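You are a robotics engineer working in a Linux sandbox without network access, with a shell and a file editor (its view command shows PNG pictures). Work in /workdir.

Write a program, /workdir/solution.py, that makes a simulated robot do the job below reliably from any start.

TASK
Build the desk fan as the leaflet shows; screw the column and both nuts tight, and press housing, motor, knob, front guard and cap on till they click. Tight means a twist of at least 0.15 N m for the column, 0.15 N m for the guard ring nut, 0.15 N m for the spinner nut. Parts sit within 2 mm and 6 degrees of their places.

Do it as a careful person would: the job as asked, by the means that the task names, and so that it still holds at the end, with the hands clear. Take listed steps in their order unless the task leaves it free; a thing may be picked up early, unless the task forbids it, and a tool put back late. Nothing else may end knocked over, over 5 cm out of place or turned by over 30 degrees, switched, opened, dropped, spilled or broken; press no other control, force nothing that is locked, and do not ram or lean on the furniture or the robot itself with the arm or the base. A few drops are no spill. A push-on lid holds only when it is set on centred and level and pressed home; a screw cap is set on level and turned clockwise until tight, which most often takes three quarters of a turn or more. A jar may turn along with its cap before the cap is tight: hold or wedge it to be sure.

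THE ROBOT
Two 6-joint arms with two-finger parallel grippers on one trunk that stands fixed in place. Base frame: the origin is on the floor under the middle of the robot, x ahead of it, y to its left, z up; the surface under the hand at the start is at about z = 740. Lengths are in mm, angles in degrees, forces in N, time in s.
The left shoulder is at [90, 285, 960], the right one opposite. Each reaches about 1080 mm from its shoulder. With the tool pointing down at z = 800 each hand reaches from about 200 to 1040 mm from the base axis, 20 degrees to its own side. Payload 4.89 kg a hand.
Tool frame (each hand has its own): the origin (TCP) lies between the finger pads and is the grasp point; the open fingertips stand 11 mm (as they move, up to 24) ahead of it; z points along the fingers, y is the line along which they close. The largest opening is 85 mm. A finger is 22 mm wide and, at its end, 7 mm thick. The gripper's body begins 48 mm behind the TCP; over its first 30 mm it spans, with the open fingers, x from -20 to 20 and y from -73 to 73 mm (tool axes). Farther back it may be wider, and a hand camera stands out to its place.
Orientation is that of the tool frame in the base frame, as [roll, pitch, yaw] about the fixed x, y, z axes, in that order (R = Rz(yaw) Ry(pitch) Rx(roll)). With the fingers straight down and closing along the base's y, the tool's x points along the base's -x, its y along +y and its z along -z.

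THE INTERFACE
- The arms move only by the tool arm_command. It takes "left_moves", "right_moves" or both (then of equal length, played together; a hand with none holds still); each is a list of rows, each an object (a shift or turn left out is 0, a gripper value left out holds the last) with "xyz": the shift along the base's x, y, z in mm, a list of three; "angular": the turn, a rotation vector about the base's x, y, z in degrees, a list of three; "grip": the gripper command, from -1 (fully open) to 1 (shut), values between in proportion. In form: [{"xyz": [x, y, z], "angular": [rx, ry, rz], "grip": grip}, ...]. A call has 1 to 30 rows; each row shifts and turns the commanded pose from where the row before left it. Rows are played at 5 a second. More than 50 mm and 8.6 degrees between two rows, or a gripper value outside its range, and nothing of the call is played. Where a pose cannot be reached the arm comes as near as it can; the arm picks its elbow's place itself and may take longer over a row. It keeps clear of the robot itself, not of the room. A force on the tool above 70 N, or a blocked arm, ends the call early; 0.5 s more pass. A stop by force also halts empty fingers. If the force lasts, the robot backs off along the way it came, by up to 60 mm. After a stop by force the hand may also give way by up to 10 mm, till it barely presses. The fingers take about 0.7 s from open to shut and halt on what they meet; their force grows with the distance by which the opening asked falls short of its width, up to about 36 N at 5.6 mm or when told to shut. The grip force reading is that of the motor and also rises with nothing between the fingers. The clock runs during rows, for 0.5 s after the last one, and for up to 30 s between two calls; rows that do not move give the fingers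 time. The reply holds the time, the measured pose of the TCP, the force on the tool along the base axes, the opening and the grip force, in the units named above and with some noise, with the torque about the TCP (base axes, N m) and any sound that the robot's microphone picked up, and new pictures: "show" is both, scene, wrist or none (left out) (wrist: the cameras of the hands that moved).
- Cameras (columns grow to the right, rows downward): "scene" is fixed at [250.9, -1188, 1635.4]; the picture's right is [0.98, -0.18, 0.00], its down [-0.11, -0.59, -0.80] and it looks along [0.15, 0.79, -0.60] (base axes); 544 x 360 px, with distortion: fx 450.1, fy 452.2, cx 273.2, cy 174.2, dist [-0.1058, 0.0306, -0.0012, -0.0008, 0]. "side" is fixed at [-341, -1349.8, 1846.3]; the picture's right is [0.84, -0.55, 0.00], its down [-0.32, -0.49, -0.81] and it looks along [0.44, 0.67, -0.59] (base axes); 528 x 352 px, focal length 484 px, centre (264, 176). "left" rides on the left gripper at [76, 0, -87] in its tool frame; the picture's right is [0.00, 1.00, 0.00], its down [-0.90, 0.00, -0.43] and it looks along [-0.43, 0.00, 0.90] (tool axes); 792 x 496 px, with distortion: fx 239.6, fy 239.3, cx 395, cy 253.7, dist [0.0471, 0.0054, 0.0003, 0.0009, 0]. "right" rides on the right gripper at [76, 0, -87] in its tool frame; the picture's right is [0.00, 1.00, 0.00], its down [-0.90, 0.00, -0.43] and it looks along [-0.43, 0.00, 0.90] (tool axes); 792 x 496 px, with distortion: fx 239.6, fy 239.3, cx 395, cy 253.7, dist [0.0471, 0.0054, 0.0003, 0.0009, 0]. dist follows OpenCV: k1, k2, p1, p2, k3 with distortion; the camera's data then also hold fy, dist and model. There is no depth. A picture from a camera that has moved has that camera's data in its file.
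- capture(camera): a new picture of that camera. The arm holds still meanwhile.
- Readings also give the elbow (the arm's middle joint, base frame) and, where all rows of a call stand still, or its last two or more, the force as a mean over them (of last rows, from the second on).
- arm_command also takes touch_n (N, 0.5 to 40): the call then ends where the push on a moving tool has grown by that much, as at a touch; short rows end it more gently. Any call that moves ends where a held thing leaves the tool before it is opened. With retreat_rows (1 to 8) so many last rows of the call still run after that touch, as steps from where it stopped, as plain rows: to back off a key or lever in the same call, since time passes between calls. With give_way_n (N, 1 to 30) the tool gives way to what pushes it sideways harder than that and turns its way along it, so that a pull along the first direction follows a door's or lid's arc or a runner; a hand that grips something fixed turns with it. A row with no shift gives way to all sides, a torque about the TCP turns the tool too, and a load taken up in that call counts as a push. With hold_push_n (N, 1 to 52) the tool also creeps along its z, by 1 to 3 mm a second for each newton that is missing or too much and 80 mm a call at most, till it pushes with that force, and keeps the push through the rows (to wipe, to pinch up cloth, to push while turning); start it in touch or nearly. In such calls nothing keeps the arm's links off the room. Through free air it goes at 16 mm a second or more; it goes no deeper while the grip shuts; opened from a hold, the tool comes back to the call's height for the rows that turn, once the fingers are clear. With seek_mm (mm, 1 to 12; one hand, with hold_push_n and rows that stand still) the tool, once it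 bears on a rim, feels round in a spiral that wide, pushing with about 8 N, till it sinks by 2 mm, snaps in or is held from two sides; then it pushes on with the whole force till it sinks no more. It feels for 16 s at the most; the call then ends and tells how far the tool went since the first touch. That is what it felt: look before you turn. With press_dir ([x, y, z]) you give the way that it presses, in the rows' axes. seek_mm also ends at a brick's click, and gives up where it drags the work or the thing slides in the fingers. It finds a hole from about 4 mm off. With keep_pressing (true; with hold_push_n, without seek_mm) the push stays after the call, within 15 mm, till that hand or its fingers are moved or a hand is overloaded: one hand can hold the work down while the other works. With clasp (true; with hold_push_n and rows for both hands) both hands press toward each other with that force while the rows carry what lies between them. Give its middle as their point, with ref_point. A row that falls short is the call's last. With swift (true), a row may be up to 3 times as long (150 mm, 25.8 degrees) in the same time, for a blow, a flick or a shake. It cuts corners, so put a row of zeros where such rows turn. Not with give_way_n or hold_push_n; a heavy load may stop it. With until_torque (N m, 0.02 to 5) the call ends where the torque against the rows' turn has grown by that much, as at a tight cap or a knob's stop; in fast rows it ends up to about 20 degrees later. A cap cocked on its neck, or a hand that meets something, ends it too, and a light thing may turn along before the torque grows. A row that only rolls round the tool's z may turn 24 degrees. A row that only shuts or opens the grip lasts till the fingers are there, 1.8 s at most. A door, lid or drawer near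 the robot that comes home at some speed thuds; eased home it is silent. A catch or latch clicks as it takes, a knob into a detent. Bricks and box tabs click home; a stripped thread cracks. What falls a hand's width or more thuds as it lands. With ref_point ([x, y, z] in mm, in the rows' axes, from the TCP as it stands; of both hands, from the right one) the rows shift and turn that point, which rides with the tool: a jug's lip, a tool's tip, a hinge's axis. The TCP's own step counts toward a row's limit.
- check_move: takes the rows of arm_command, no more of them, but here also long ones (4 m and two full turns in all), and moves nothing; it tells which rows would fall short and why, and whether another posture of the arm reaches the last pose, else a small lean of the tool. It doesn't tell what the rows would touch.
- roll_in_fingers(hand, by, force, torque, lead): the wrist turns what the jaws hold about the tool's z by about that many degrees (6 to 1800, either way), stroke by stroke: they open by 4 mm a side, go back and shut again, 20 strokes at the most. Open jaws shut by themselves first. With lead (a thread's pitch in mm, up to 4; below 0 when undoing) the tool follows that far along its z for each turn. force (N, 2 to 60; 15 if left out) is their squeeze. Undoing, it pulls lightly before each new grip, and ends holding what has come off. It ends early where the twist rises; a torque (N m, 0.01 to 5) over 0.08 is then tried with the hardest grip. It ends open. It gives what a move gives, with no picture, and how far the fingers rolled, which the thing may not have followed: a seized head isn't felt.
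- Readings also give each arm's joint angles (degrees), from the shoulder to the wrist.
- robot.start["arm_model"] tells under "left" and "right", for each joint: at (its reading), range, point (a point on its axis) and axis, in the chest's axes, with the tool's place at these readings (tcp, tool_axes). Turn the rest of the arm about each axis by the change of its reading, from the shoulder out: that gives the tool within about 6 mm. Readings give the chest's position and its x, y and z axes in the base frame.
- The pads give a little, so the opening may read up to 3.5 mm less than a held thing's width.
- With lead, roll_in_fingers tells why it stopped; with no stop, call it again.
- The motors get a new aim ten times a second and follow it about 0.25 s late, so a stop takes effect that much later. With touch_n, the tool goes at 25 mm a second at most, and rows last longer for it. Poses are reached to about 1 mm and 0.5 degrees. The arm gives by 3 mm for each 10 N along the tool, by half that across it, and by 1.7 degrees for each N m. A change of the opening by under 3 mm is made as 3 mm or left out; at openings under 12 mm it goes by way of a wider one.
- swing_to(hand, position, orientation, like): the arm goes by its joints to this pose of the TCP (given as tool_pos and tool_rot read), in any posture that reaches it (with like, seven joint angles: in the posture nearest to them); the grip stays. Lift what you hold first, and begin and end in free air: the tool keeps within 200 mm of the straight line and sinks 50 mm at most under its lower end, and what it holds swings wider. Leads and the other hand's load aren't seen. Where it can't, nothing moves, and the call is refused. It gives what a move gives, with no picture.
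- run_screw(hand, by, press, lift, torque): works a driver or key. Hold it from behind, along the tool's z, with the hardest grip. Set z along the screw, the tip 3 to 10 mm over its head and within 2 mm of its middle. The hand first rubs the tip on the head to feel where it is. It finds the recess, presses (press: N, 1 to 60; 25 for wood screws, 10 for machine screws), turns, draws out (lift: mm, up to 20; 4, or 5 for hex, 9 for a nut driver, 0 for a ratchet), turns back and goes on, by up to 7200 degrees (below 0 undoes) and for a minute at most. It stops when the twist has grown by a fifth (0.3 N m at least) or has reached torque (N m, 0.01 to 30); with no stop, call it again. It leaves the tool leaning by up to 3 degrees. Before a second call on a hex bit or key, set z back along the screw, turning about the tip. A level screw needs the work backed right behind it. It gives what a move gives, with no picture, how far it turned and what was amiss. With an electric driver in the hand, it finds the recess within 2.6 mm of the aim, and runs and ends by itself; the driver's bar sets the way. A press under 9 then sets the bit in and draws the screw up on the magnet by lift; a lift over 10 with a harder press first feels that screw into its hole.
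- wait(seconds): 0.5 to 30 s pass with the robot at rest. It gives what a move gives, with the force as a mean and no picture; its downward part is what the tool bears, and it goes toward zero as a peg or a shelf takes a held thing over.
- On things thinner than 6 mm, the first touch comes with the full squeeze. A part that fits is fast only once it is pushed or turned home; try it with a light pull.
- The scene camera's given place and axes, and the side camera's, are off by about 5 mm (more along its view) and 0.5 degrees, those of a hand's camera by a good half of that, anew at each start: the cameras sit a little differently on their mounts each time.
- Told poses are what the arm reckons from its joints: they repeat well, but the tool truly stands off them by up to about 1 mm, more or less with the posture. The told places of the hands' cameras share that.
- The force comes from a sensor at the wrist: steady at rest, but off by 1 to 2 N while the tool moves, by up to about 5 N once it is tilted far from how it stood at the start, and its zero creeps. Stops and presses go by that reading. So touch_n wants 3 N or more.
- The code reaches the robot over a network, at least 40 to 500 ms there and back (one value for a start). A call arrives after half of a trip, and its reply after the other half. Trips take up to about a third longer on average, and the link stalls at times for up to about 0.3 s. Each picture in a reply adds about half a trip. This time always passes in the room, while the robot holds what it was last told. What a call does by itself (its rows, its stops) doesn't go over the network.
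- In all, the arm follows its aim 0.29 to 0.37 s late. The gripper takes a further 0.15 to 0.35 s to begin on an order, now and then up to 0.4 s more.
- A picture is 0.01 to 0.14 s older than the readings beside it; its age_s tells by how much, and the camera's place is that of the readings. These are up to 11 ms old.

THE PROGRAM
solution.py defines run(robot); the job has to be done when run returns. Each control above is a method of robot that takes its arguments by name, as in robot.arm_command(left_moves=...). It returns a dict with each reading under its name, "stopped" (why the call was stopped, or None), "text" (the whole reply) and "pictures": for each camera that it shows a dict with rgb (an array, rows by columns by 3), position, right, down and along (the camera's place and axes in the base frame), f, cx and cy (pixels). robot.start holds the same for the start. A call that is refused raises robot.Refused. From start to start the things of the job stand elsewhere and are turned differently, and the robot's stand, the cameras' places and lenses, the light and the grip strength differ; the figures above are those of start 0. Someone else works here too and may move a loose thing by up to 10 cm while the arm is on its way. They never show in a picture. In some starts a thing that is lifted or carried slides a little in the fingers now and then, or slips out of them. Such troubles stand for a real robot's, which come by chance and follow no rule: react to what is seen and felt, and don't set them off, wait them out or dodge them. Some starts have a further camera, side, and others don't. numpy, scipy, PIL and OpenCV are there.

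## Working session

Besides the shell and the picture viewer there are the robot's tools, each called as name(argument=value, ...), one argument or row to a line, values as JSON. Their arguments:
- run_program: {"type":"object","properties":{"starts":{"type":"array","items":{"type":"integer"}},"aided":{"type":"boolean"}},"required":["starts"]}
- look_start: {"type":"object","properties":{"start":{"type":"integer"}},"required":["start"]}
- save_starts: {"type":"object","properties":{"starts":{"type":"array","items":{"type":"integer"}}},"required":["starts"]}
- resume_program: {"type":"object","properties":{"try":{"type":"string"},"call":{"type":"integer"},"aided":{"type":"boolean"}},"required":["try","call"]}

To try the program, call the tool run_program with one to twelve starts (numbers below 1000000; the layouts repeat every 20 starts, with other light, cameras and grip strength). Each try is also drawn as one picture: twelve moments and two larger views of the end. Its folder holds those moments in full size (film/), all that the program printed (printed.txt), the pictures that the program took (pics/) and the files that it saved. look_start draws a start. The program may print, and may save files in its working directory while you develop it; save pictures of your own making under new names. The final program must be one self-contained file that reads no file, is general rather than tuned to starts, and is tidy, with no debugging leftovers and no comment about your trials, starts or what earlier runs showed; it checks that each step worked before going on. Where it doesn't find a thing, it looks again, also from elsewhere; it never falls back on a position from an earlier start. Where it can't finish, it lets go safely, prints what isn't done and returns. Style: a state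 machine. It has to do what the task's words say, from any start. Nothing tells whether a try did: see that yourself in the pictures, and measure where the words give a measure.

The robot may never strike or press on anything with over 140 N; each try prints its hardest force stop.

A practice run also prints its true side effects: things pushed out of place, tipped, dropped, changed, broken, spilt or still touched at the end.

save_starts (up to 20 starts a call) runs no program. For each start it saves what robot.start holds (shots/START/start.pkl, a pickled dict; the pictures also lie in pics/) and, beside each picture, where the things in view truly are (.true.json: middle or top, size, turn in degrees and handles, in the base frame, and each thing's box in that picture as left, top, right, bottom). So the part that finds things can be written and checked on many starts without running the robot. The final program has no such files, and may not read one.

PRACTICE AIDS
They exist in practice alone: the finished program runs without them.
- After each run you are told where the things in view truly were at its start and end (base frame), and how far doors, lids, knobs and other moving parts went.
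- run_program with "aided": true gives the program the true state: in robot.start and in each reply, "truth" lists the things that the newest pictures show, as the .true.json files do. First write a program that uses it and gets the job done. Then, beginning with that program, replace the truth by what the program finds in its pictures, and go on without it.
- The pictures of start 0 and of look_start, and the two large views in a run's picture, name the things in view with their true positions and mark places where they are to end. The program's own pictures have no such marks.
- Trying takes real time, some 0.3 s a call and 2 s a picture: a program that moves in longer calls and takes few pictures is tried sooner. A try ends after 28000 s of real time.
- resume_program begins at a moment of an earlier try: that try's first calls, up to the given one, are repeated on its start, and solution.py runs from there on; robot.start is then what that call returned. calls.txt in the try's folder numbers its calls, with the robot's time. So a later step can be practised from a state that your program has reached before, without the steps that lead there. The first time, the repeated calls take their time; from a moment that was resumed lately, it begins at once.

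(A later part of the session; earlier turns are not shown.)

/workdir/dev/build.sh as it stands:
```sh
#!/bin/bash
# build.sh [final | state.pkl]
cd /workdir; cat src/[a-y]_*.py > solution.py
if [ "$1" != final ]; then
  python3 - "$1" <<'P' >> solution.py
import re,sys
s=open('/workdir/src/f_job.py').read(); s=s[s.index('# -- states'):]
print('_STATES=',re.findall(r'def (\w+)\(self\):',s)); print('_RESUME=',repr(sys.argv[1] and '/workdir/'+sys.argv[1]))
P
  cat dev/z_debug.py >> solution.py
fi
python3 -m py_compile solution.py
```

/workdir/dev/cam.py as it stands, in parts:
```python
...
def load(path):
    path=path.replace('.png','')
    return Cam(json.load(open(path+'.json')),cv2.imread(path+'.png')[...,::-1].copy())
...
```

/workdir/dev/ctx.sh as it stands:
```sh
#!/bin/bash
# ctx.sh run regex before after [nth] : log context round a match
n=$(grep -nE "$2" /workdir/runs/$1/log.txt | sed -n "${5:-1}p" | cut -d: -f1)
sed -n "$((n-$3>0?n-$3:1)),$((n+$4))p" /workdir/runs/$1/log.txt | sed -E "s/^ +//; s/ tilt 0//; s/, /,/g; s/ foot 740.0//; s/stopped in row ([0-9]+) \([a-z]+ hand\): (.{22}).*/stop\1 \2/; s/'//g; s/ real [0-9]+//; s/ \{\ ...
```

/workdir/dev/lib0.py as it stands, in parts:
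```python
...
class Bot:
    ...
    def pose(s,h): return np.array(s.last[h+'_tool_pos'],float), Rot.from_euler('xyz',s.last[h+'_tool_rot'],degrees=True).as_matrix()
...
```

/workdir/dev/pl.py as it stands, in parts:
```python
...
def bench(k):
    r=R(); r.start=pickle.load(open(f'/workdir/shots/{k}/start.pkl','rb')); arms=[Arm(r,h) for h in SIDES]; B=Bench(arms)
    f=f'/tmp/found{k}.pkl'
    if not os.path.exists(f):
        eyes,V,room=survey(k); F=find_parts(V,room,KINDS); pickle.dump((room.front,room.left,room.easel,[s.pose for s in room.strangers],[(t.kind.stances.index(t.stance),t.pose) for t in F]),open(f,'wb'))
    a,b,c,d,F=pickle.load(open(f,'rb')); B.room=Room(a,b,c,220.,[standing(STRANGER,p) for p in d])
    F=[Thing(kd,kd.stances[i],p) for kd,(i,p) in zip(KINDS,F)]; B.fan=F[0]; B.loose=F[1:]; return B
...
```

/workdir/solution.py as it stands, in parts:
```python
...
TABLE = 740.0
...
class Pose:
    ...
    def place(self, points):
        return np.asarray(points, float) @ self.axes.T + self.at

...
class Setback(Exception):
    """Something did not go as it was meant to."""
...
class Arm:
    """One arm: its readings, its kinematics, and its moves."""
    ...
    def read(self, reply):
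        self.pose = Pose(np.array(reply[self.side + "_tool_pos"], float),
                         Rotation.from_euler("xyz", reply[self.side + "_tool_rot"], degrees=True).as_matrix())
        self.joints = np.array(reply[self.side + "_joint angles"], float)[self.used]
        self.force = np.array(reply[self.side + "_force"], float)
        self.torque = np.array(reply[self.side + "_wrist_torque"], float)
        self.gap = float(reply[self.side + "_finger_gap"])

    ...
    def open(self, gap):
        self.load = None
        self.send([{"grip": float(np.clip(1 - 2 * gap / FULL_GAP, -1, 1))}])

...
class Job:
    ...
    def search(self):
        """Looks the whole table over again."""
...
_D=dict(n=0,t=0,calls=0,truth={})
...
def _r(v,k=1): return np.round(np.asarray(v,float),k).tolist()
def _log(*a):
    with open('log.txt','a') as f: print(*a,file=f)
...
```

run_program(
  starts=[4,9,5,10,11,13,15,16],
  aided=true,
)

```text
start 4: the program ran to its end; ended at 1394 s after 651 calls; force stops 0; side effects: none; picture: runs/030_start4/film.png
truly, at the start (base frame, mm): desk fan base middle [637.0, -18.0, 769.0], turned -91.0 degrees; ballast weight middle [474.0, 297.0, 751.0], turned 77.0 degrees; ballast weight middle [530.0, 120.0, 751.0], turned 151.0 degrees; battery pack middle [604.0, 383.0, 751.0], turned 21.0 degrees; speed switch middle [539.0, 29.0, 759.0], turned 152.0 degrees; base cover middle [686.0, 142.0, 755.0], turned -98.0 degrees; rear guard middle [739.0, 364.0, 760.0], turned -71.0 degrees; propeller middle [750.0, -171.0, 752.0], turned 162.0 degrees; column middle [544.0, 350.0, 754.0], turned -96.0 degrees; speed knob middle [738.0, -31.0, 747.0], turned -96.0 degrees; motor housing middle [523.0, -150.0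, 770.0], turned -142.0 degrees; desk fan motor middle [644.0, -216.0, 778.0], turned -111.0 degrees; guard ring nut middle [557.0, -288.0, 746.0], turned -74.0 degrees; spinner nut middle [476.0, -292.0, 749.0], turned -121.0 degrees; front guard middle [774.0, -370.0, 767.0], turned -147.0 degrees; hub cap middle [799.0, -33.0, 747.0], turned -80.0 degrees
truly, at the end (base frame, mm): desk fan base middle [634.0, -76.0, 769.0], turned -92.0 degrees; ballast weight middle [633.0, -107.0, 755.0], turned -92.0 degrees; ballast weight middle [636.0, -44.0, 755.0], turned 88.0 degrees; battery pack middle [667.0, -76.0, 755.0], turned -91.0 degrees; speed switch middle [599.0, -75.0, 763.0], turned -2.0 degrees; base cover middle [634.0, -76.0, 769.0], turned -92.0 degrees; rear guard middle [635.0, -76.0, 904.0], turned -117.0 degrees; propeller middle [633.0, -77.0, 924.0], turned 156.0 degrees; column middle [634.0, -76.0, 817.0], turned 135.0 degrees; speed knob middle [599.0, -75.0, 782.0], turned -99.0 degrees; motor housing middle [634.0, -76.0, 869.0], turned -144.0 degrees; desk fan motor middle [634.0, -76.0, 910.0], turned -97.0 degrees; guard ring nut middle [634.0, -76.0, 893.0], turned -81.0 degrees; spinner nut middle [634.0, -76.0, 945.0], turned -135.0 degrees; front guard middle [635.0, -76.0, 945.0], turned -117.0 degrees; hub cap middle [635.0, -76.0, 970.0], turned -86.0 degrees
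set_up: the fan's base is not where it was
move_aside: the hub cap slipped out of the fingers
the fan is built

start 9: the program ran to its end; ended at 1264 s after 611 calls; force stops 0; side effects: none; picture: runs/030_start9/film.png
truly, at the start (base frame, mm): desk fan base middle [580.0, 12.0, 769.0], turned 155.0 degrees; ballast weight middle [722.0, -59.0, 751.0], turned 14.0 degrees; ballast weight middle [753.0, 2.0, 751.0], turned -90.0 degrees; battery pack middle [640.0, 176.0, 751.0], turned -145.0 degrees; speed switch middle [690.0, 336.0, 759.0], turned 14.0 degrees; base cover middle [828.0, 127.0, 755.0], turned 66.0 degrees; rear guard middle [895.0, 345.0, 760.0], turned -73.0 degrees; propeller middle [850.0, -177.0, 752.0], turned 10.0 degrees; column middle [755.0, 371.0, 754.0], turned -110.0 degrees; speed knob middle [895.0, -16.0, 747.0], turned -155.0 degrees; motor housing middle [628.0, -131.0, 770.0], turned -93.0 degrees; desk fan motor middle [654.0, -228.0, 754.0], turned -151.0 degrees; guard ring nut middle [625.0, -310.0, 746.0], turned -83.0 degrees; spinner nut middle [578.0, -248.0, 749.0], turned -44.0 degrees; front guard middle [861.0, -372.0, 767.0], turned -66.0 degrees; hub cap middle [881.0, -73.0, 747.0], turned 96.0 degrees
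truly, at the end (base frame, mm): desk fan base middle [583.0, 16.0, 769.0], turned 153.0 degrees; ballast weight middle [612.0, 2.0, 755.0], turned -27.0 degrees; ballast weight middle [555.0, 31.0, 755.0], turned -27.0 degrees; battery pack middle [568.0, -13.0, 755.0], turned -27.0 degrees; speed switch middle [599.0, 49.0, 763.0], turned 63.0 degrees; base cover middle [583.0, 16.0, 769.0], turned 153.0 degrees; rear guard middle [583.0, 17.0, 904.0], turned -99.0 degrees; propeller middle [584.0, 18.0, 924.0], turned 8.0 degrees; column middle [583.0, 16.0, 817.0], turned 129.0 degrees; speed knob middle [599.0, 49.0, 782.0], turned -177.0 degrees; motor housing middle [583.0, 16.0, 869.0], turned -79.0 degrees; desk fan motor middle [583.0, 16.0, 910.0], turned 133.0 degrees; guard ring nut middle [583.0, 16.0, 893.0], turned -57.0 degrees; spinner nut middle [583.0, 16.0, 945.0], turned -52.0 degrees; front guard middle [583.0, 17.0, 945.0], turned -36.0 degrees; hub cap middle [583.0, 17.0, 970.0], turned 121.0 degrees
the fan is built

start 5: the program ran to its end; ended at 1338 s after 583 calls; force stops 0; side effects: none; picture: runs/030_start5/film.png
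truly, at the start (base frame, mm): desk fan base middle [584.0, 37.0, 769.0], turned 31.0 degrees; ballast weight middle [746.0, 101.0, 751.0], turned -128.0 degrees; ballast weight middle [667.0, 170.0, 751.0], turned 15.0 degrees; battery pack middle [607.0, 205.0, 751.0], turned -136.0 degrees; speed switch middle [783.0, -79.0, 759.0], turned -25.0 degrees; base cover middle [853.0, 151.0, 755.0], turned 0.0 degrees; rear guard middle [822.0, 364.0, 760.0], turned -106.0 degrees; propeller middle [836.0, -181.0, 752.0], turned -160.0 degrees; column middle [677.0, 356.0, 754.0], turned 53.0 degrees; speed knob middle [734.0, -72.0, 747.0], turned -54.0 degrees; motor housing middle [655.0, -104.0, 770.0], turned -161.0 degrees; desk fan motor middle [644.0, -246.0, 754.0], turned -34.0 degrees; guard ring nut middle [659.0, -329.0, 746.0], turned -38.0 degrees; spinner nut middle [787.0, -287.0, 749.0], turned -80.0 degrees; front guard middle [804.0, -404.0, 767.0], turned -82.0 degrees; hub cap middle [786.0, 7.0, 747.0], turned -101.0 degrees
truly, at the end (base frame, mm): desk fan base middle [588.0, 40.0, 769.0], turned 29.0 degrees; ballast weight middle [615.0, 55.0, 755.0], turned -151.0 degrees; ballast weight middle [560.0, 25.0, 755.0], turned -151.0 degrees; battery pack middle [572.0, 69.0, 755.0], turned -151.0 degrees; speed switch middle [605.0, 9.0, 763.0], turned -151.0 degrees; base cover middle [588.0, 40.0, 769.0], turned 29.0 degrees; rear guard middle [588.0, 40.0, 904.0], turned -139.0 degrees; propeller middle [588.0, 38.0, 924.0], turned -152.0 degrees; column middle [588.0, 40.0, 817.0], turned -137.0 degrees; speed knob middle [605.0, 9.0, 782.0], turned -102.0 degrees; motor housing middle [588.0, 40.0, 869.0], turned -147.0 degrees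; desk fan motor middle [588.0, 40.0, 910.0], turned 136.0 degrees; guard ring nut middle [588.0, 40.0, 893.0], turned -6.0 degrees; spinner nut middle [588.0, 40.0, 945.0], turned -69.0 degrees; front guard middle [588.0, 40.0, 945.0], turned -44.0 degrees; hub cap middle [588.0, 40.0, 970.0], turned -93.0 degrees
the fan is built

start 10: the program ran to its end; ended at 1357 s after 600 calls; force stops 0; side effects: none; picture: runs/030_start10/film.png
truly, at the start (base frame, mm): desk fan base middle [699.0, -8.0, 769.0], turned -88.0 degrees; ballast weight middle [587.0, 56.0, 751.0], turned -63.0 degrees; ballast weight middle [685.0, 455.0, 751.0], turned 62.0 degrees; battery pack middle [545.0, 131.0, 751.0], turned -72.0 degrees; speed switch middle [594.0, 385.0, 759.0], turned -135.0 degrees; base cover middle [738.0, 151.0, 755.0], turned -75.0 degrees; rear guard middle [765.0, 320.0, 760.0], turned -90.0 degrees; propeller middle [807.0, -169.0, 752.0], turned -104.0 degrees; column middle [616.0, 316.0, 754.0], turned -171.0 degrees; speed knob middle [850.0, 13.0, 747.0], turned -62.0 degrees; motor housing middle [628.0, -175.0, 770.0], turned -137.0 degrees; desk fan motor middle [701.0, -128.0, 778.0], turned -67.0 degrees; guard ring nut middle [609.0, -295.0, 746.0], turned -180.0 degrees; spinner nut middle [592.0, -371.0, 749.0], turned -76.0 degrees; front guard middle [808.0, -373.0, 767.0], turned -53.0 degrees; hub cap middle [841.0, -50.0, 747.0], turned -85.0 degrees
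truly, at the end (base frame, mm): desk fan base middle [699.0, -6.0, 769.0], turned -84.0 degrees; ballast weight middle [702.0, -38.0, 755.0], turned 96.0 degrees; battery pack middle [732.0, -2.0, 755.0], turned -84.0 degrees; speed switch middle [662.0, -10.0, 763.0], turned 6.0 degrees; base cover middle [699.0, -6.0, 769.0], turned -84.0 degrees; rear guard middle [698.0, -7.0, 904.0], turned -120.0 degrees; propeller middle [700.0, -8.0, 924.0], turned -105.0 degrees; column middle [699.0, -6.0, 817.0], turned -139.0 degrees; speed knob middle [662.0, -10.0, 782.0], turned -72.0 degrees; motor housing middle [699.0, -6.0, 869.0], turned -122.0 degrees; desk fan motor middle [699.0, -6.0, 910.0], turned -68.0 degrees; guard ring nut middle [699.0, -6.0, 893.0], turned -170.0 degrees; spinner nut middle [699.0, -6.0, 945.0], turned -98.0 degrees; front guard middle [698.0, -7.0, 945.0], turned -21.0 degrees; hub cap middle [698.0, -7.0, 970.0], turned -65.0 degrees
move_aside: the ballast weight slipped out of the fingers
the fan is built

start 11: the program ran to its end; ended at 1352 s after 631 calls; force stops 0; side effects: none; picture: runs/030_start11/film.png
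truly, at the start (base frame, mm): desk fan base middle [745.0, -30.0, 769.0], turned 0.0 degrees; ballast weight middle [590.0, -32.0, 751.0], turned 144.0 degrees; ballast weight middle [927.0, 29.0, 751.0], turned 47.0 degrees; battery pack middle [651.0, 337.0, 751.0], turned -178.0 degrees; speed switch middle [732.0, 74.0, 759.0], turned 159.0 degrees; base cover middle [857.0, 147.0, 755.0], turned -14.0 degrees; rear guard middle [914.0, 323.0, 760.0], turned 100.0 degrees; propeller middle [866.0, -177.0, 752.0], turned -83.0 degrees; column middle [596.0, 360.0, 773.0], turned -58.0 degrees; speed knob middle [841.0, 3.0, 747.0], turned -91.0 degrees; motor housing middle [625.0, -115.0, 770.0], turned -78.0 degrees; desk fan motor middle [688.0, -237.0, 778.0], turned -70.0 degrees; guard ring nut middle [646.0, -318.0, 746.0], turned -122.0 degrees; spinner nut middle [656.0, -415.0, 749.0], turned -90.0 degrees; front guard middle [787.0, -401.0, 767.0], turned -83.0 degrees; hub cap middle [905.0, -60.0, 747.0], turned 20.0 degrees
truly, at the end (base frame, mm): desk fan base middle [750.0, -31.0, 769.0], turned 0.0 degrees; ballast weight middle [782.0, -31.0, 755.0], turned 0.0 degrees; ballast weight middle [719.0, -31.0, 755.0], turned 180.0 degrees; battery pack middle [751.0, 2.0, 755.0], turned -180.0 degrees; speed switch middle [751.0, -67.0, 763.0], turned 0.0 degrees; base cover middle [751.0, -31.0, 769.0], turned 1.0 degrees; rear guard middle [750.0, -31.0, 904.0], turned 75.0 degrees; propeller middle [752.0, -31.0, 924.0], turned -74.0 degrees; column middle [750.0, -31.0, 817.0], turned -96.0 degrees; speed knob middle [751.0, -67.0, 782.0], turned -76.0 degrees; motor housing middle [750.0, -31.0, 869.0], turned -81.0 degrees; desk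 fan motor middle [750.0, -31.0, 910.0], turned -56.0 degrees; guard ring nut middle [750.0, -31.0, 893.0], turned -113.0 degrees; spinner nut middle [750.0, -31.0, 945.0], turned -98.0 degrees; front guard middle [750.0, -31.0, 945.0], turned -52.0 degrees; hub cap middle [750.0, -31.0, 970.0], turned 52.0 degrees
move_aside: the ballast weight slipped out of the fingers
carry: the base cover slipped out of the fingers
the fan is built

start 13: the program ran to its end; ended at 1156 s after 570 calls; force stops 0; side effects: none; picture: runs/030_start13/film.png
truly, at the start (base frame, mm): desk fan base middle [653.0, 106.0, 769.0], turned -158.0 degrees; ballast weight middle [645.0, 453.0, 751.0], turned 120.0 degrees; ballast weight middle [798.0, 435.0, 751.0], turned 118.0 degrees; battery pack middle [738.0, -110.0, 751.0], turned -19.0 degrees; speed switch middle [598.0, 218.0, 759.0], turned -43.0 degrees; base cover middle [843.0, 139.0, 755.0], turned 104.0 degrees; rear guard middle [786.0, 313.0, 760.0], turned -88.0 degrees; propeller middle [835.0, -223.0, 752.0], turned -86.0 degrees; column middle [579.0, 372.0, 773.0], turned -100.0 degrees; speed knob middle [836.0, -41.0, 747.0], turned -56.0 degrees; motor housing middle [622.0, -38.0, 770.0], turned -87.0 degrees; desk fan motor middle [662.0, -244.0, 778.0], turned -91.0 degrees; guard ring nut middle [720.0, -254.0, 746.0], turned -8.0 degrees; spinner nut middle [661.0, -430.0, 749.0], turned -78.0 degrees; front guard middle [798.0, -381.0, 767.0], turned -92.0 degrees; hub cap middle [842.0, -103.0, 747.0], turned -100.0 degrees
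truly, at the end (base frame, mm): desk fan base middle [659.0, 106.0, 769.0], turned -161.0 degrees; ballast weight middle [629.0, 96.0, 755.0], turned 19.0 degrees; ballast weight middle [689.0, 116.0, 755.0], turned 19.0 degrees; battery pack middle [670.0, 75.0, 755.0], turned -161.0 degrees; speed switch middle [648.0, 140.0, 763.0], turned 19.0 degrees; base cover middle [660.0, 106.0, 769.0], turned -162.0 degrees; rear guard middle [660.0, 106.0, 904.0], turned -109.0 degrees; propeller middle [661.0, 106.0, 924.0], turned -61.0 degrees; column middle [659.0, 106.0, 817.0], turned -137.0 degrees; speed knob middle [648.0, 140.0, 782.0], turned -83.0 degrees; motor housing middle [659.0, 106.0, 869.0], turned -81.0 degrees; desk fan motor middle [659.0, 106.0, 910.0], turned -63.0 degrees; guard ring nut middle [659.0, 106.0, 893.0], turned 7.0 degrees; spinner nut middle [659.0, 106.0, 945.0], turned -57.0 degrees; front guard middle [660.0, 106.0, 945.0], turned -59.0 degrees; hub cap middle [660.0, 106.0, 970.0], turned -82.0 degrees
the fan is built

start 15: the program ran to its end; ended at 1293 s after 716 calls; force stops 0; side effects: none; picture: runs/030_start15/film.png
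truly, at the start (base frame, mm): desk fan base middle [407.0, -36.0, 769.0], turned -92.0 degrees; ballast weight middle [284.0, 75.0, 751.0], turned 154.0 degrees; ballast weight middle [405.0, 75.0, 751.0], turned -11.0 degrees; battery pack middle [349.0, 214.0, 751.0], turned 177.0 degrees; speed switch middle [274.0, 362.0, 759.0], turned -110.0 degrees; base cover middle [524.0, 123.0, 755.0], turned -171.0 degrees; rear guard middle [577.0, 323.0, 760.0], turned -87.0 degrees; propeller middle [537.0, -196.0, 752.0], turned 119.0 degrees; column middle [387.0, 303.0, 754.0], turned -160.0 degrees; speed knob middle [517.0, 13.0, 747.0], turned -139.0 degrees; motor housing middle [279.0, -123.0, 770.0], turned -75.0 degrees; desk fan motor middle [347.0, -208.0, 778.0], turned -124.0 degrees; guard ring nut middle [333.0, -290.0, 746.0], turned -95.0 degrees; spinner nut middle [309.0, -355.0, 749.0], turned -83.0 degrees; front guard middle [491.0, -398.0, 767.0], turned -81.0 degrees; hub cap middle [572.0, -70.0, 747.0], turned -93.0 degrees
truly, at the end (base frame, mm): desk fan base middle [409.0, -35.0, 769.0], turned -93.0 degrees; ballast weight middle [407.0, -66.0, 755.0], turned -93.0 degrees; ballast weight middle [410.0, -3.0, 755.0], turned -92.0 degrees; battery pack middle [442.0, -36.0, 755.0], turned 87.0 degrees; speed switch middle [373.0, -33.0, 763.0], turned -3.0 degrees; base cover middle [409.0, -34.0, 769.0], turned -93.0 degrees; rear guard middle [409.0, -34.0, 904.0], turned -139.0 degrees; propeller middle [407.0, -35.0, 924.0], turned 137.0 degrees; column middle [409.0, -35.0, 817.0], turned 37.0 degrees; speed knob middle [373.0, -33.0, 782.0], turned 162.0 degrees; motor housing middle [409.0, -35.0, 869.0], turned -79.0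 degrees; desk fan motor middle [409.0, -35.0, 910.0], turned -114.0 degrees; guard ring nut middle [409.0, -35.0, 893.0], turned -87.0 degrees; spinner nut middle [409.0, -35.0, 945.0], turned -81.0 degrees; front guard middle [409.0, -34.0, 945.0], turned -35.0 degrees; hub cap middle [409.0, -34.0, 970.0], turned -63.0 degrees
the fan is built

start 16: the program ran to its end; ended at 1112 s after 527 calls; force stops 0; side effects: none; picture: runs/030_start16/film.png
truly, at the start (base frame, mm): desk fan base middle [539.0, 90.0, 769.0], turned 114.0 degrees; ballast weight middle [716.0, 79.0, 751.0], turned -129.0 degrees; ballast weight middle [625.0, 369.0, 751.0], turned -30.0 degrees; battery pack middle [531.0, 388.0, 751.0], turned 102.0 degrees; speed switch middle [802.0, 242.0, 759.0], turned 154.0 degrees; base cover middle [618.0, 258.0, 755.0], turned 94.0 degrees; rear guard middle [804.0, 451.0, 760.0], turned -62.0 degrees; propeller middle [789.0, -80.0, 752.0], turned -80.0 degrees; column middle [615.0, 484.0, 754.0], turned -173.0 degrees; speed knob middle [854.0, 189.0, 747.0], turned -30.0 degrees; motor housing middle [648.0, -81.0, 770.0], turned -63.0 degrees; desk fan motor middle [532.0, -44.0, 778.0], turned -113.0 degrees; guard ring nut middle [555.0, -196.0, 746.0], turned -63.0 degrees; spinner nut middle [641.0, -283.0, 749.0], turned -53.0 degrees; front guard middle [827.0, -280.0, 767.0], turned -117.0 degrees; hub cap middle [732.0, 159.0, 747.0], turned -80.0 degrees
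truly, at the end (base frame, mm): desk fan base middle [538.0, 91.0, 769.0], turned 113.0 degrees; ballast weight middle [550.0, 61.0, 755.0], turned 113.0 degrees; ballast weight middle [525.0, 120.0, 755.0], turned -67.0 degrees; battery pack middle [507.0, 78.0, 755.0], turned -68.0 degrees; speed switch middle [572.0, 104.0, 763.0], turned 113.0 degrees; base cover middle [538.0, 91.0, 769.0], turned 112.0 degrees; rear guard middle [537.0, 91.0, 904.0], turned -92.0 degrees; propeller middle [540.0, 90.0, 924.0], turned -79.0 degrees; column middle [538.0, 91.0, 817.0], turned -150.0 degrees; speed knob middle [572.0, 104.0, 782.0], turned -39.0 degrees; motor housing middle [538.0, 91.0, 869.0], turned -57.0 degrees; desk fan motor middle [538.0, 91.0, 910.0], turned -109.0 degrees; guard ring nut middle [538.0, 91.0, 893.0], turned -57.0 degrees; spinner nut middle [538.0, 91.0, 945.0], turned -38.0 degrees; front guard middle [537.0, 91.0, 945.0], turned -72.0 degrees; hub cap middle [537.0, 91.0, 970.0], turned -95.0 degrees
the fan is built
```

```bash
cd /workdir/dev; for s in 4 5 9 10 11 13 15 16; do echo -n "$s: "; grep -E "pick .*aside \(|SETBACK|check|slide|twist [-]?[2-9]|search" ../runs/030_start$s/log.txt | sed -E 's/ c[0-9]+ t[0-9]+ real [0-9]+//; s/ +/ /g; s/, /,/g; s/err.*//; s/aside \(\[[^]]*\]/>/' | grep -v 'slide -\?[01]' | cut -c1-70 | tr '\n' ';' | cut -c1-700; echo; done; W=150 ./ctx.sh 030_start10 'SETBACK' 9 8;  W=150 ./ctx.sh 030_start11 'SETBACK' 9 8
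```

```text
4:  SETBACK the fan's base is not where it was; twist -8.0;[6] pick left column tilt 45 >,0);[14] pick right hub cap tilt 14 >,0); SETBACK the hub cap slipped out of the fingers;[14] pick right hub cap tilt 14 >,0);

5: [6] pick left column tilt 0 >,89);[6] pick left column tilt 38 >,0);[8] pick right motor tilt 45 >,0);

9: [5] pick right speed knob tilt 14 >,0);[6] pick left column tilt 45 >,0);[8] pick right motor tilt 45 >,0);

10: [1] pick left ballast weight tilt 14 >,0); SETBACK the ballast weight slipped out of the fingers; v047 slide -2.0 gap 55.9 ; twist -5.75;[6] pick left column tilt 45 >,0);[14] pick right hub cap tilt 14 >,0);

11:  v029 slide 4.4 gap 55.9 ; v030 slide 5.6 gap 55.9 ;[1] pick left ballast weight tilt 14 >,0); SETBACK the ballast weight slipped out of the fingers;[1] pick left ballast weight tilt 14 >,0); SETBACK the base cover slipped out of the fingers; v083 slide -2.0 gap 21.7 ; v084 slide -2.0 gap 21.7 ;[14] pick right hub cap tilt 14 >,0);

13: [0] pick left ballast weight tilt 14 >,0);[1] pick left ballast weight tilt 14 >,0); v049 slide 2.0 gap 19.9 ;

15:  check every row is in reach; check left hand would fall short: row 3,4,5,6,7,8,9,10,11,12 (row 3: ; check left hand would fall short: row 2,3,4,5,6,7,8,9,10,11,12 (row 2; check left hand would fall short: row 3,4,5,6,7,8,9,10,11,12 (row 3: ; check left hand would fall short: row 4,5,6,7,8,9,10,11,12,13 (row 4:; check left hand would fall short: row 3,4,5,6,7,8,9,10,11,12,13 (row ; check left hand would fall short: row 5,6,7,8,9,10,11,12,13 (row 5: t; check left hand would fall short: row 4,5,6,7,8,9,10,11,12,13 (row 4:; check left hand would fall short: row 3,4,5,6,7,8,9,10,11,12,13 (row ; check left hand would fall short: row 5,6,7,8,9,10,11,12,13 (row 5: t; check left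 hand would fall shor

16: [6] pick left column tilt 45 >,0);

[1] choose c87 t235 now [([699.0,-38.0,755.0],0),([685.0,455.0,751.0],0)]
[1] inspect c87 t235 
c88 l 1x p[700.9,-83.8,817.3] F[-0.3,-0.8,0.8] g72.5
v032 locate ballast weight ok at [683.7,455.6] yaw 61.8 moved 1.3 sup 1.00 sight 1.00 col 1.00/1.00 err [-1.3,0.6,0.0] tyaw 62.0
[1] pick c90 t242 left ballast weight tilt 14 aside ([612.0,220.0,740.0],0)
c92 l 7x {touch_n: 5} p[681.8,452.3,765.4] F[-0.3,-1.1,0.4] g72.5
c93 l 1x p[682.0,452.4,765.9] F[0.2,-1.2,1.0] g55.9
[1] move_aside c93 t249 
c94 l 11x p[619.1,337.9,811.6] F[0.2,0.3,0.2] g9.2 stop6 the held thing left th
SETBACK the ballast weight slipped out of the fingers
[1] recover c94 t251 
c96 l 1x p[619.1,338.0,811.6] F[-0.2,0.3,0.5] g64.4
[1] study c97 t257 
c98 l 1x p[611.7,331.7,850.6] F[-0.2,-0.4,0.5] g85.1
case_037 ballast weight 5 views spot [622.0,340.0,755.0] FOUND [663.0,419.0,751.0] t0 score 0.92 err [-0.7,1.0,0.0] tyaw 53.0
c109 l 1x p[634.7,324.5,856.8] F[-0.1,-0.4,0.5] g85.1
case_042 ballast weight 5 views spot [663.0,419.0,751.0] FOUND [663.0,418.0,751.0] t0 score 1.05 err [-0.9,0.1,0.0] tyaw 53.0
[1] choose c119 t303 
[1] choose c83 t188 now [([778.0,-30.0,755.0],0),([927.0,29.0,751.0],0)]
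[1] inspect c83 t188 
c86 l 1x p[430.6,369.9,1200.6] F[-0.1,0.4,-0.1] g31.9
v032 locate ballast weight ok at [928.2,28.8] yaw 47.6 moved 1.4 sup 1.00 sight 1.00 col 1.00/1.00 err [1.2,-0.2,0.0] tyaw 47.0
[1] pick c88 t206 left ballast weight tilt 14 aside ([725.0,180.0,740.0],0)
c93 l 8x {touch_n: 5} p[924.1,32.3,770.5] F[-0.2,0.1,0.2] g31.9
c94 l 1x p[924.1,32.4,770.5] F[0.1,-0.2,0.2] g16.0
[1] move_aside c94 t228 
c95 l 11x p[824.4,72.0,802.6] F[-0.5,-0.8,-0.1] g0.0 stop5 the held thing left th
SETBACK the ballast weight slipped out of the fingers
[1] recover c95 t229 
c97 l 1x p[824.6,71.9,802.6] F[-0.3,-1.0,0.2] g23.9
[1] study c98 t235 
c99 l 1x p[819.8,79.3,841.5] F[-0.2,-0.7,-0.8] g85.1
case_037 ballast weight 5 views spot [827.0,68.0,755.0] FOUND [909.0,32.0,751.0] t0 score 0.86 err [2.0,-0.2,0.0] tyaw 45.0
c110 l 1x p[846.0,73.2,856.9] F[-0.3,0.4,0.3] g85.1
case_042 ballast weight 5 views spot [909.0,32.0,751.0] FOUND [909.0,31.0,751.0] t0 score 1.11 err [2.0,-0.5,0.0] tyaw 45.0
[1] choose c120 t281 
```

```bash
cd /workdir/dev; cat > h_inj.py <<'E'

_RATE=float(_RATE); _send=Arm.send
def send(self,rows,**o):
    job=_D['job']; rng=_D.setdefault('rng',np.random.default_rng(int(abs(self.robot.start['left_tool_pos'][1])*10)+_SEED))
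    fr=_sys._getframe(1); st=set()
    while fr: st.add(fr.f_code.co_name); fr=fr.f_back
    if self.load and job.plan and st&{'carry','move_aside','set_down'} and len(rows)>1 and 'unload' not in st and job.setbacks<3:
        low=(self.pose@self.load.held).place(self.load.kind.hull)[:,2].min()-TABLE
        for k,r in enumerate(rows[:27]):
            low+=r.get('xyz',[0,0,0])[2]
            if rng.random()<_RATE*(0.2 if low<40 else 1):
                name=self.load.kind.name; w=self.load.width; self.load=None
                rows=[dict(x) for x in rows[:k+3]]; rows[k]['grip']=float(max(1-2*(w+8)/85,-1))
                try: _send(self,rows,**{a:b for a,b in o.items() if a!='show'}); _send(self,[{},{}])
                except Setback: pass
                _log(f'  INJ {name} from {low:.0f} at {_r(self.pose.at-job.bench.fan.middle,0)}')
                raise Setback(f'the {name} was dropped')
    return _send(self,rows,**o)
Arm.send=send
E
cat > inj.sh <<'E'
#!/bin/bash
# inj.sh rate seed [state]
cd /workdir/dev; ./build.sh $3; echo "_RATE=$1; _SEED=$2" >> ../solution.py; cat h_inj.py >> ../solution.py
E
cat > st.py <<'E'
# st.py prefix : compact story of each run
import sys,re,glob
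for d in sorted(glob.glob(f'/workdir/runs/{sys.argv[1]}*')):
    out=[]; step=None; L=open(d+'/log.txt').read().split('\n')
    for l in L:
        m=re.match(r'\[(\d+)\] (\w+) c(\d+)',l); s=None
        if m: cur=m
        if m and m[2]=='search': s='SEARCH'
        elif m and m[2]=='pick' and 'aside (' in l and bad: s='aside'+re.search(r'(\d+)\)$',l)[1]
        elif 'INJ' in l: s='D'+re.search(r'from (-?\d+)',l)[1]
        elif 'SETBACK' in l and 'was dropped' not in l: s=f'!{cur[2]}:'+re.sub(r'^the |(ballast|speed|base|motor|guard|hub) (?=weight|switch|knob|cover|housing|ring|cap)','',l.split('SETBACK ')[1])[-26:]
        elif 'case_' in l:
            f=re.search(r'FOUND.* t(\d+) score ([\d.]+)(?: err \[(.*?)\].*tilt (\d+) foot ([\d.]+))?',l)
            if not f: s='none'
            elif not f[3]: s=f't{f[1]}s{f[2][1:]}'
            else:
                e=sum(float(x)**2 for x in f[3].split(','))**.5; s=f't{f[1]}'+(f'z{float(f[5])-740:.0f}' if float(f[5])>742 else '')+(f's{f[2][1:]}' if float(f[2])<.68 else '')+(f'E{e:.0f}/t{f[4]}' if e>4 else '')
            if not bad: s=None
        if m and int(m[1])!=step: step=int(m[1]); bad=False; first=True
        if s:
            if first: out.append(f'\n  [{step}]'); first=False
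            bad=True; out.append(s)
    txt=' '.join(out).split('\n'); 
    if len(sys.argv)>2: txt=[t for t in txt if re.search(sys.argv[2],t)]
    print(d.split('/')[-1],[l for l in L if l.startswith('[')][-1][:28],'|',''.join(t[:330] for t in txt).replace('  ',' '))
E
chmod +x inj.sh; python3 st.py 030; ./inj.sh 0.035 1
```

```text
030_start10 [15] finish c599 t1352 real  |  [1] !move_aside:slipped out of the fingers t0 t0
030_start11 [15] finish c630 t1347 real  |  [1] !move_aside:slipped out of the fingers t0 t0 aside0 t0  [4] !carry:slipped out of the fingers t0 t0
030_start13 [15] finish c569 t1151 real  | 
030_start15 [15] finish c715 t1288 real  | 
030_start16 [15] finish c526 t1108 real  | 
030_start4 [15] finish c650 t1388 real  |  [0] !set_up:s base is not where it was  [14] !move_aside:slipped out of the fingers t0 t0 aside0 t0
030_start5 [15] finish c582 t1332 real  | 
030_start9 [15] finish c609 t1255 real  | 
```

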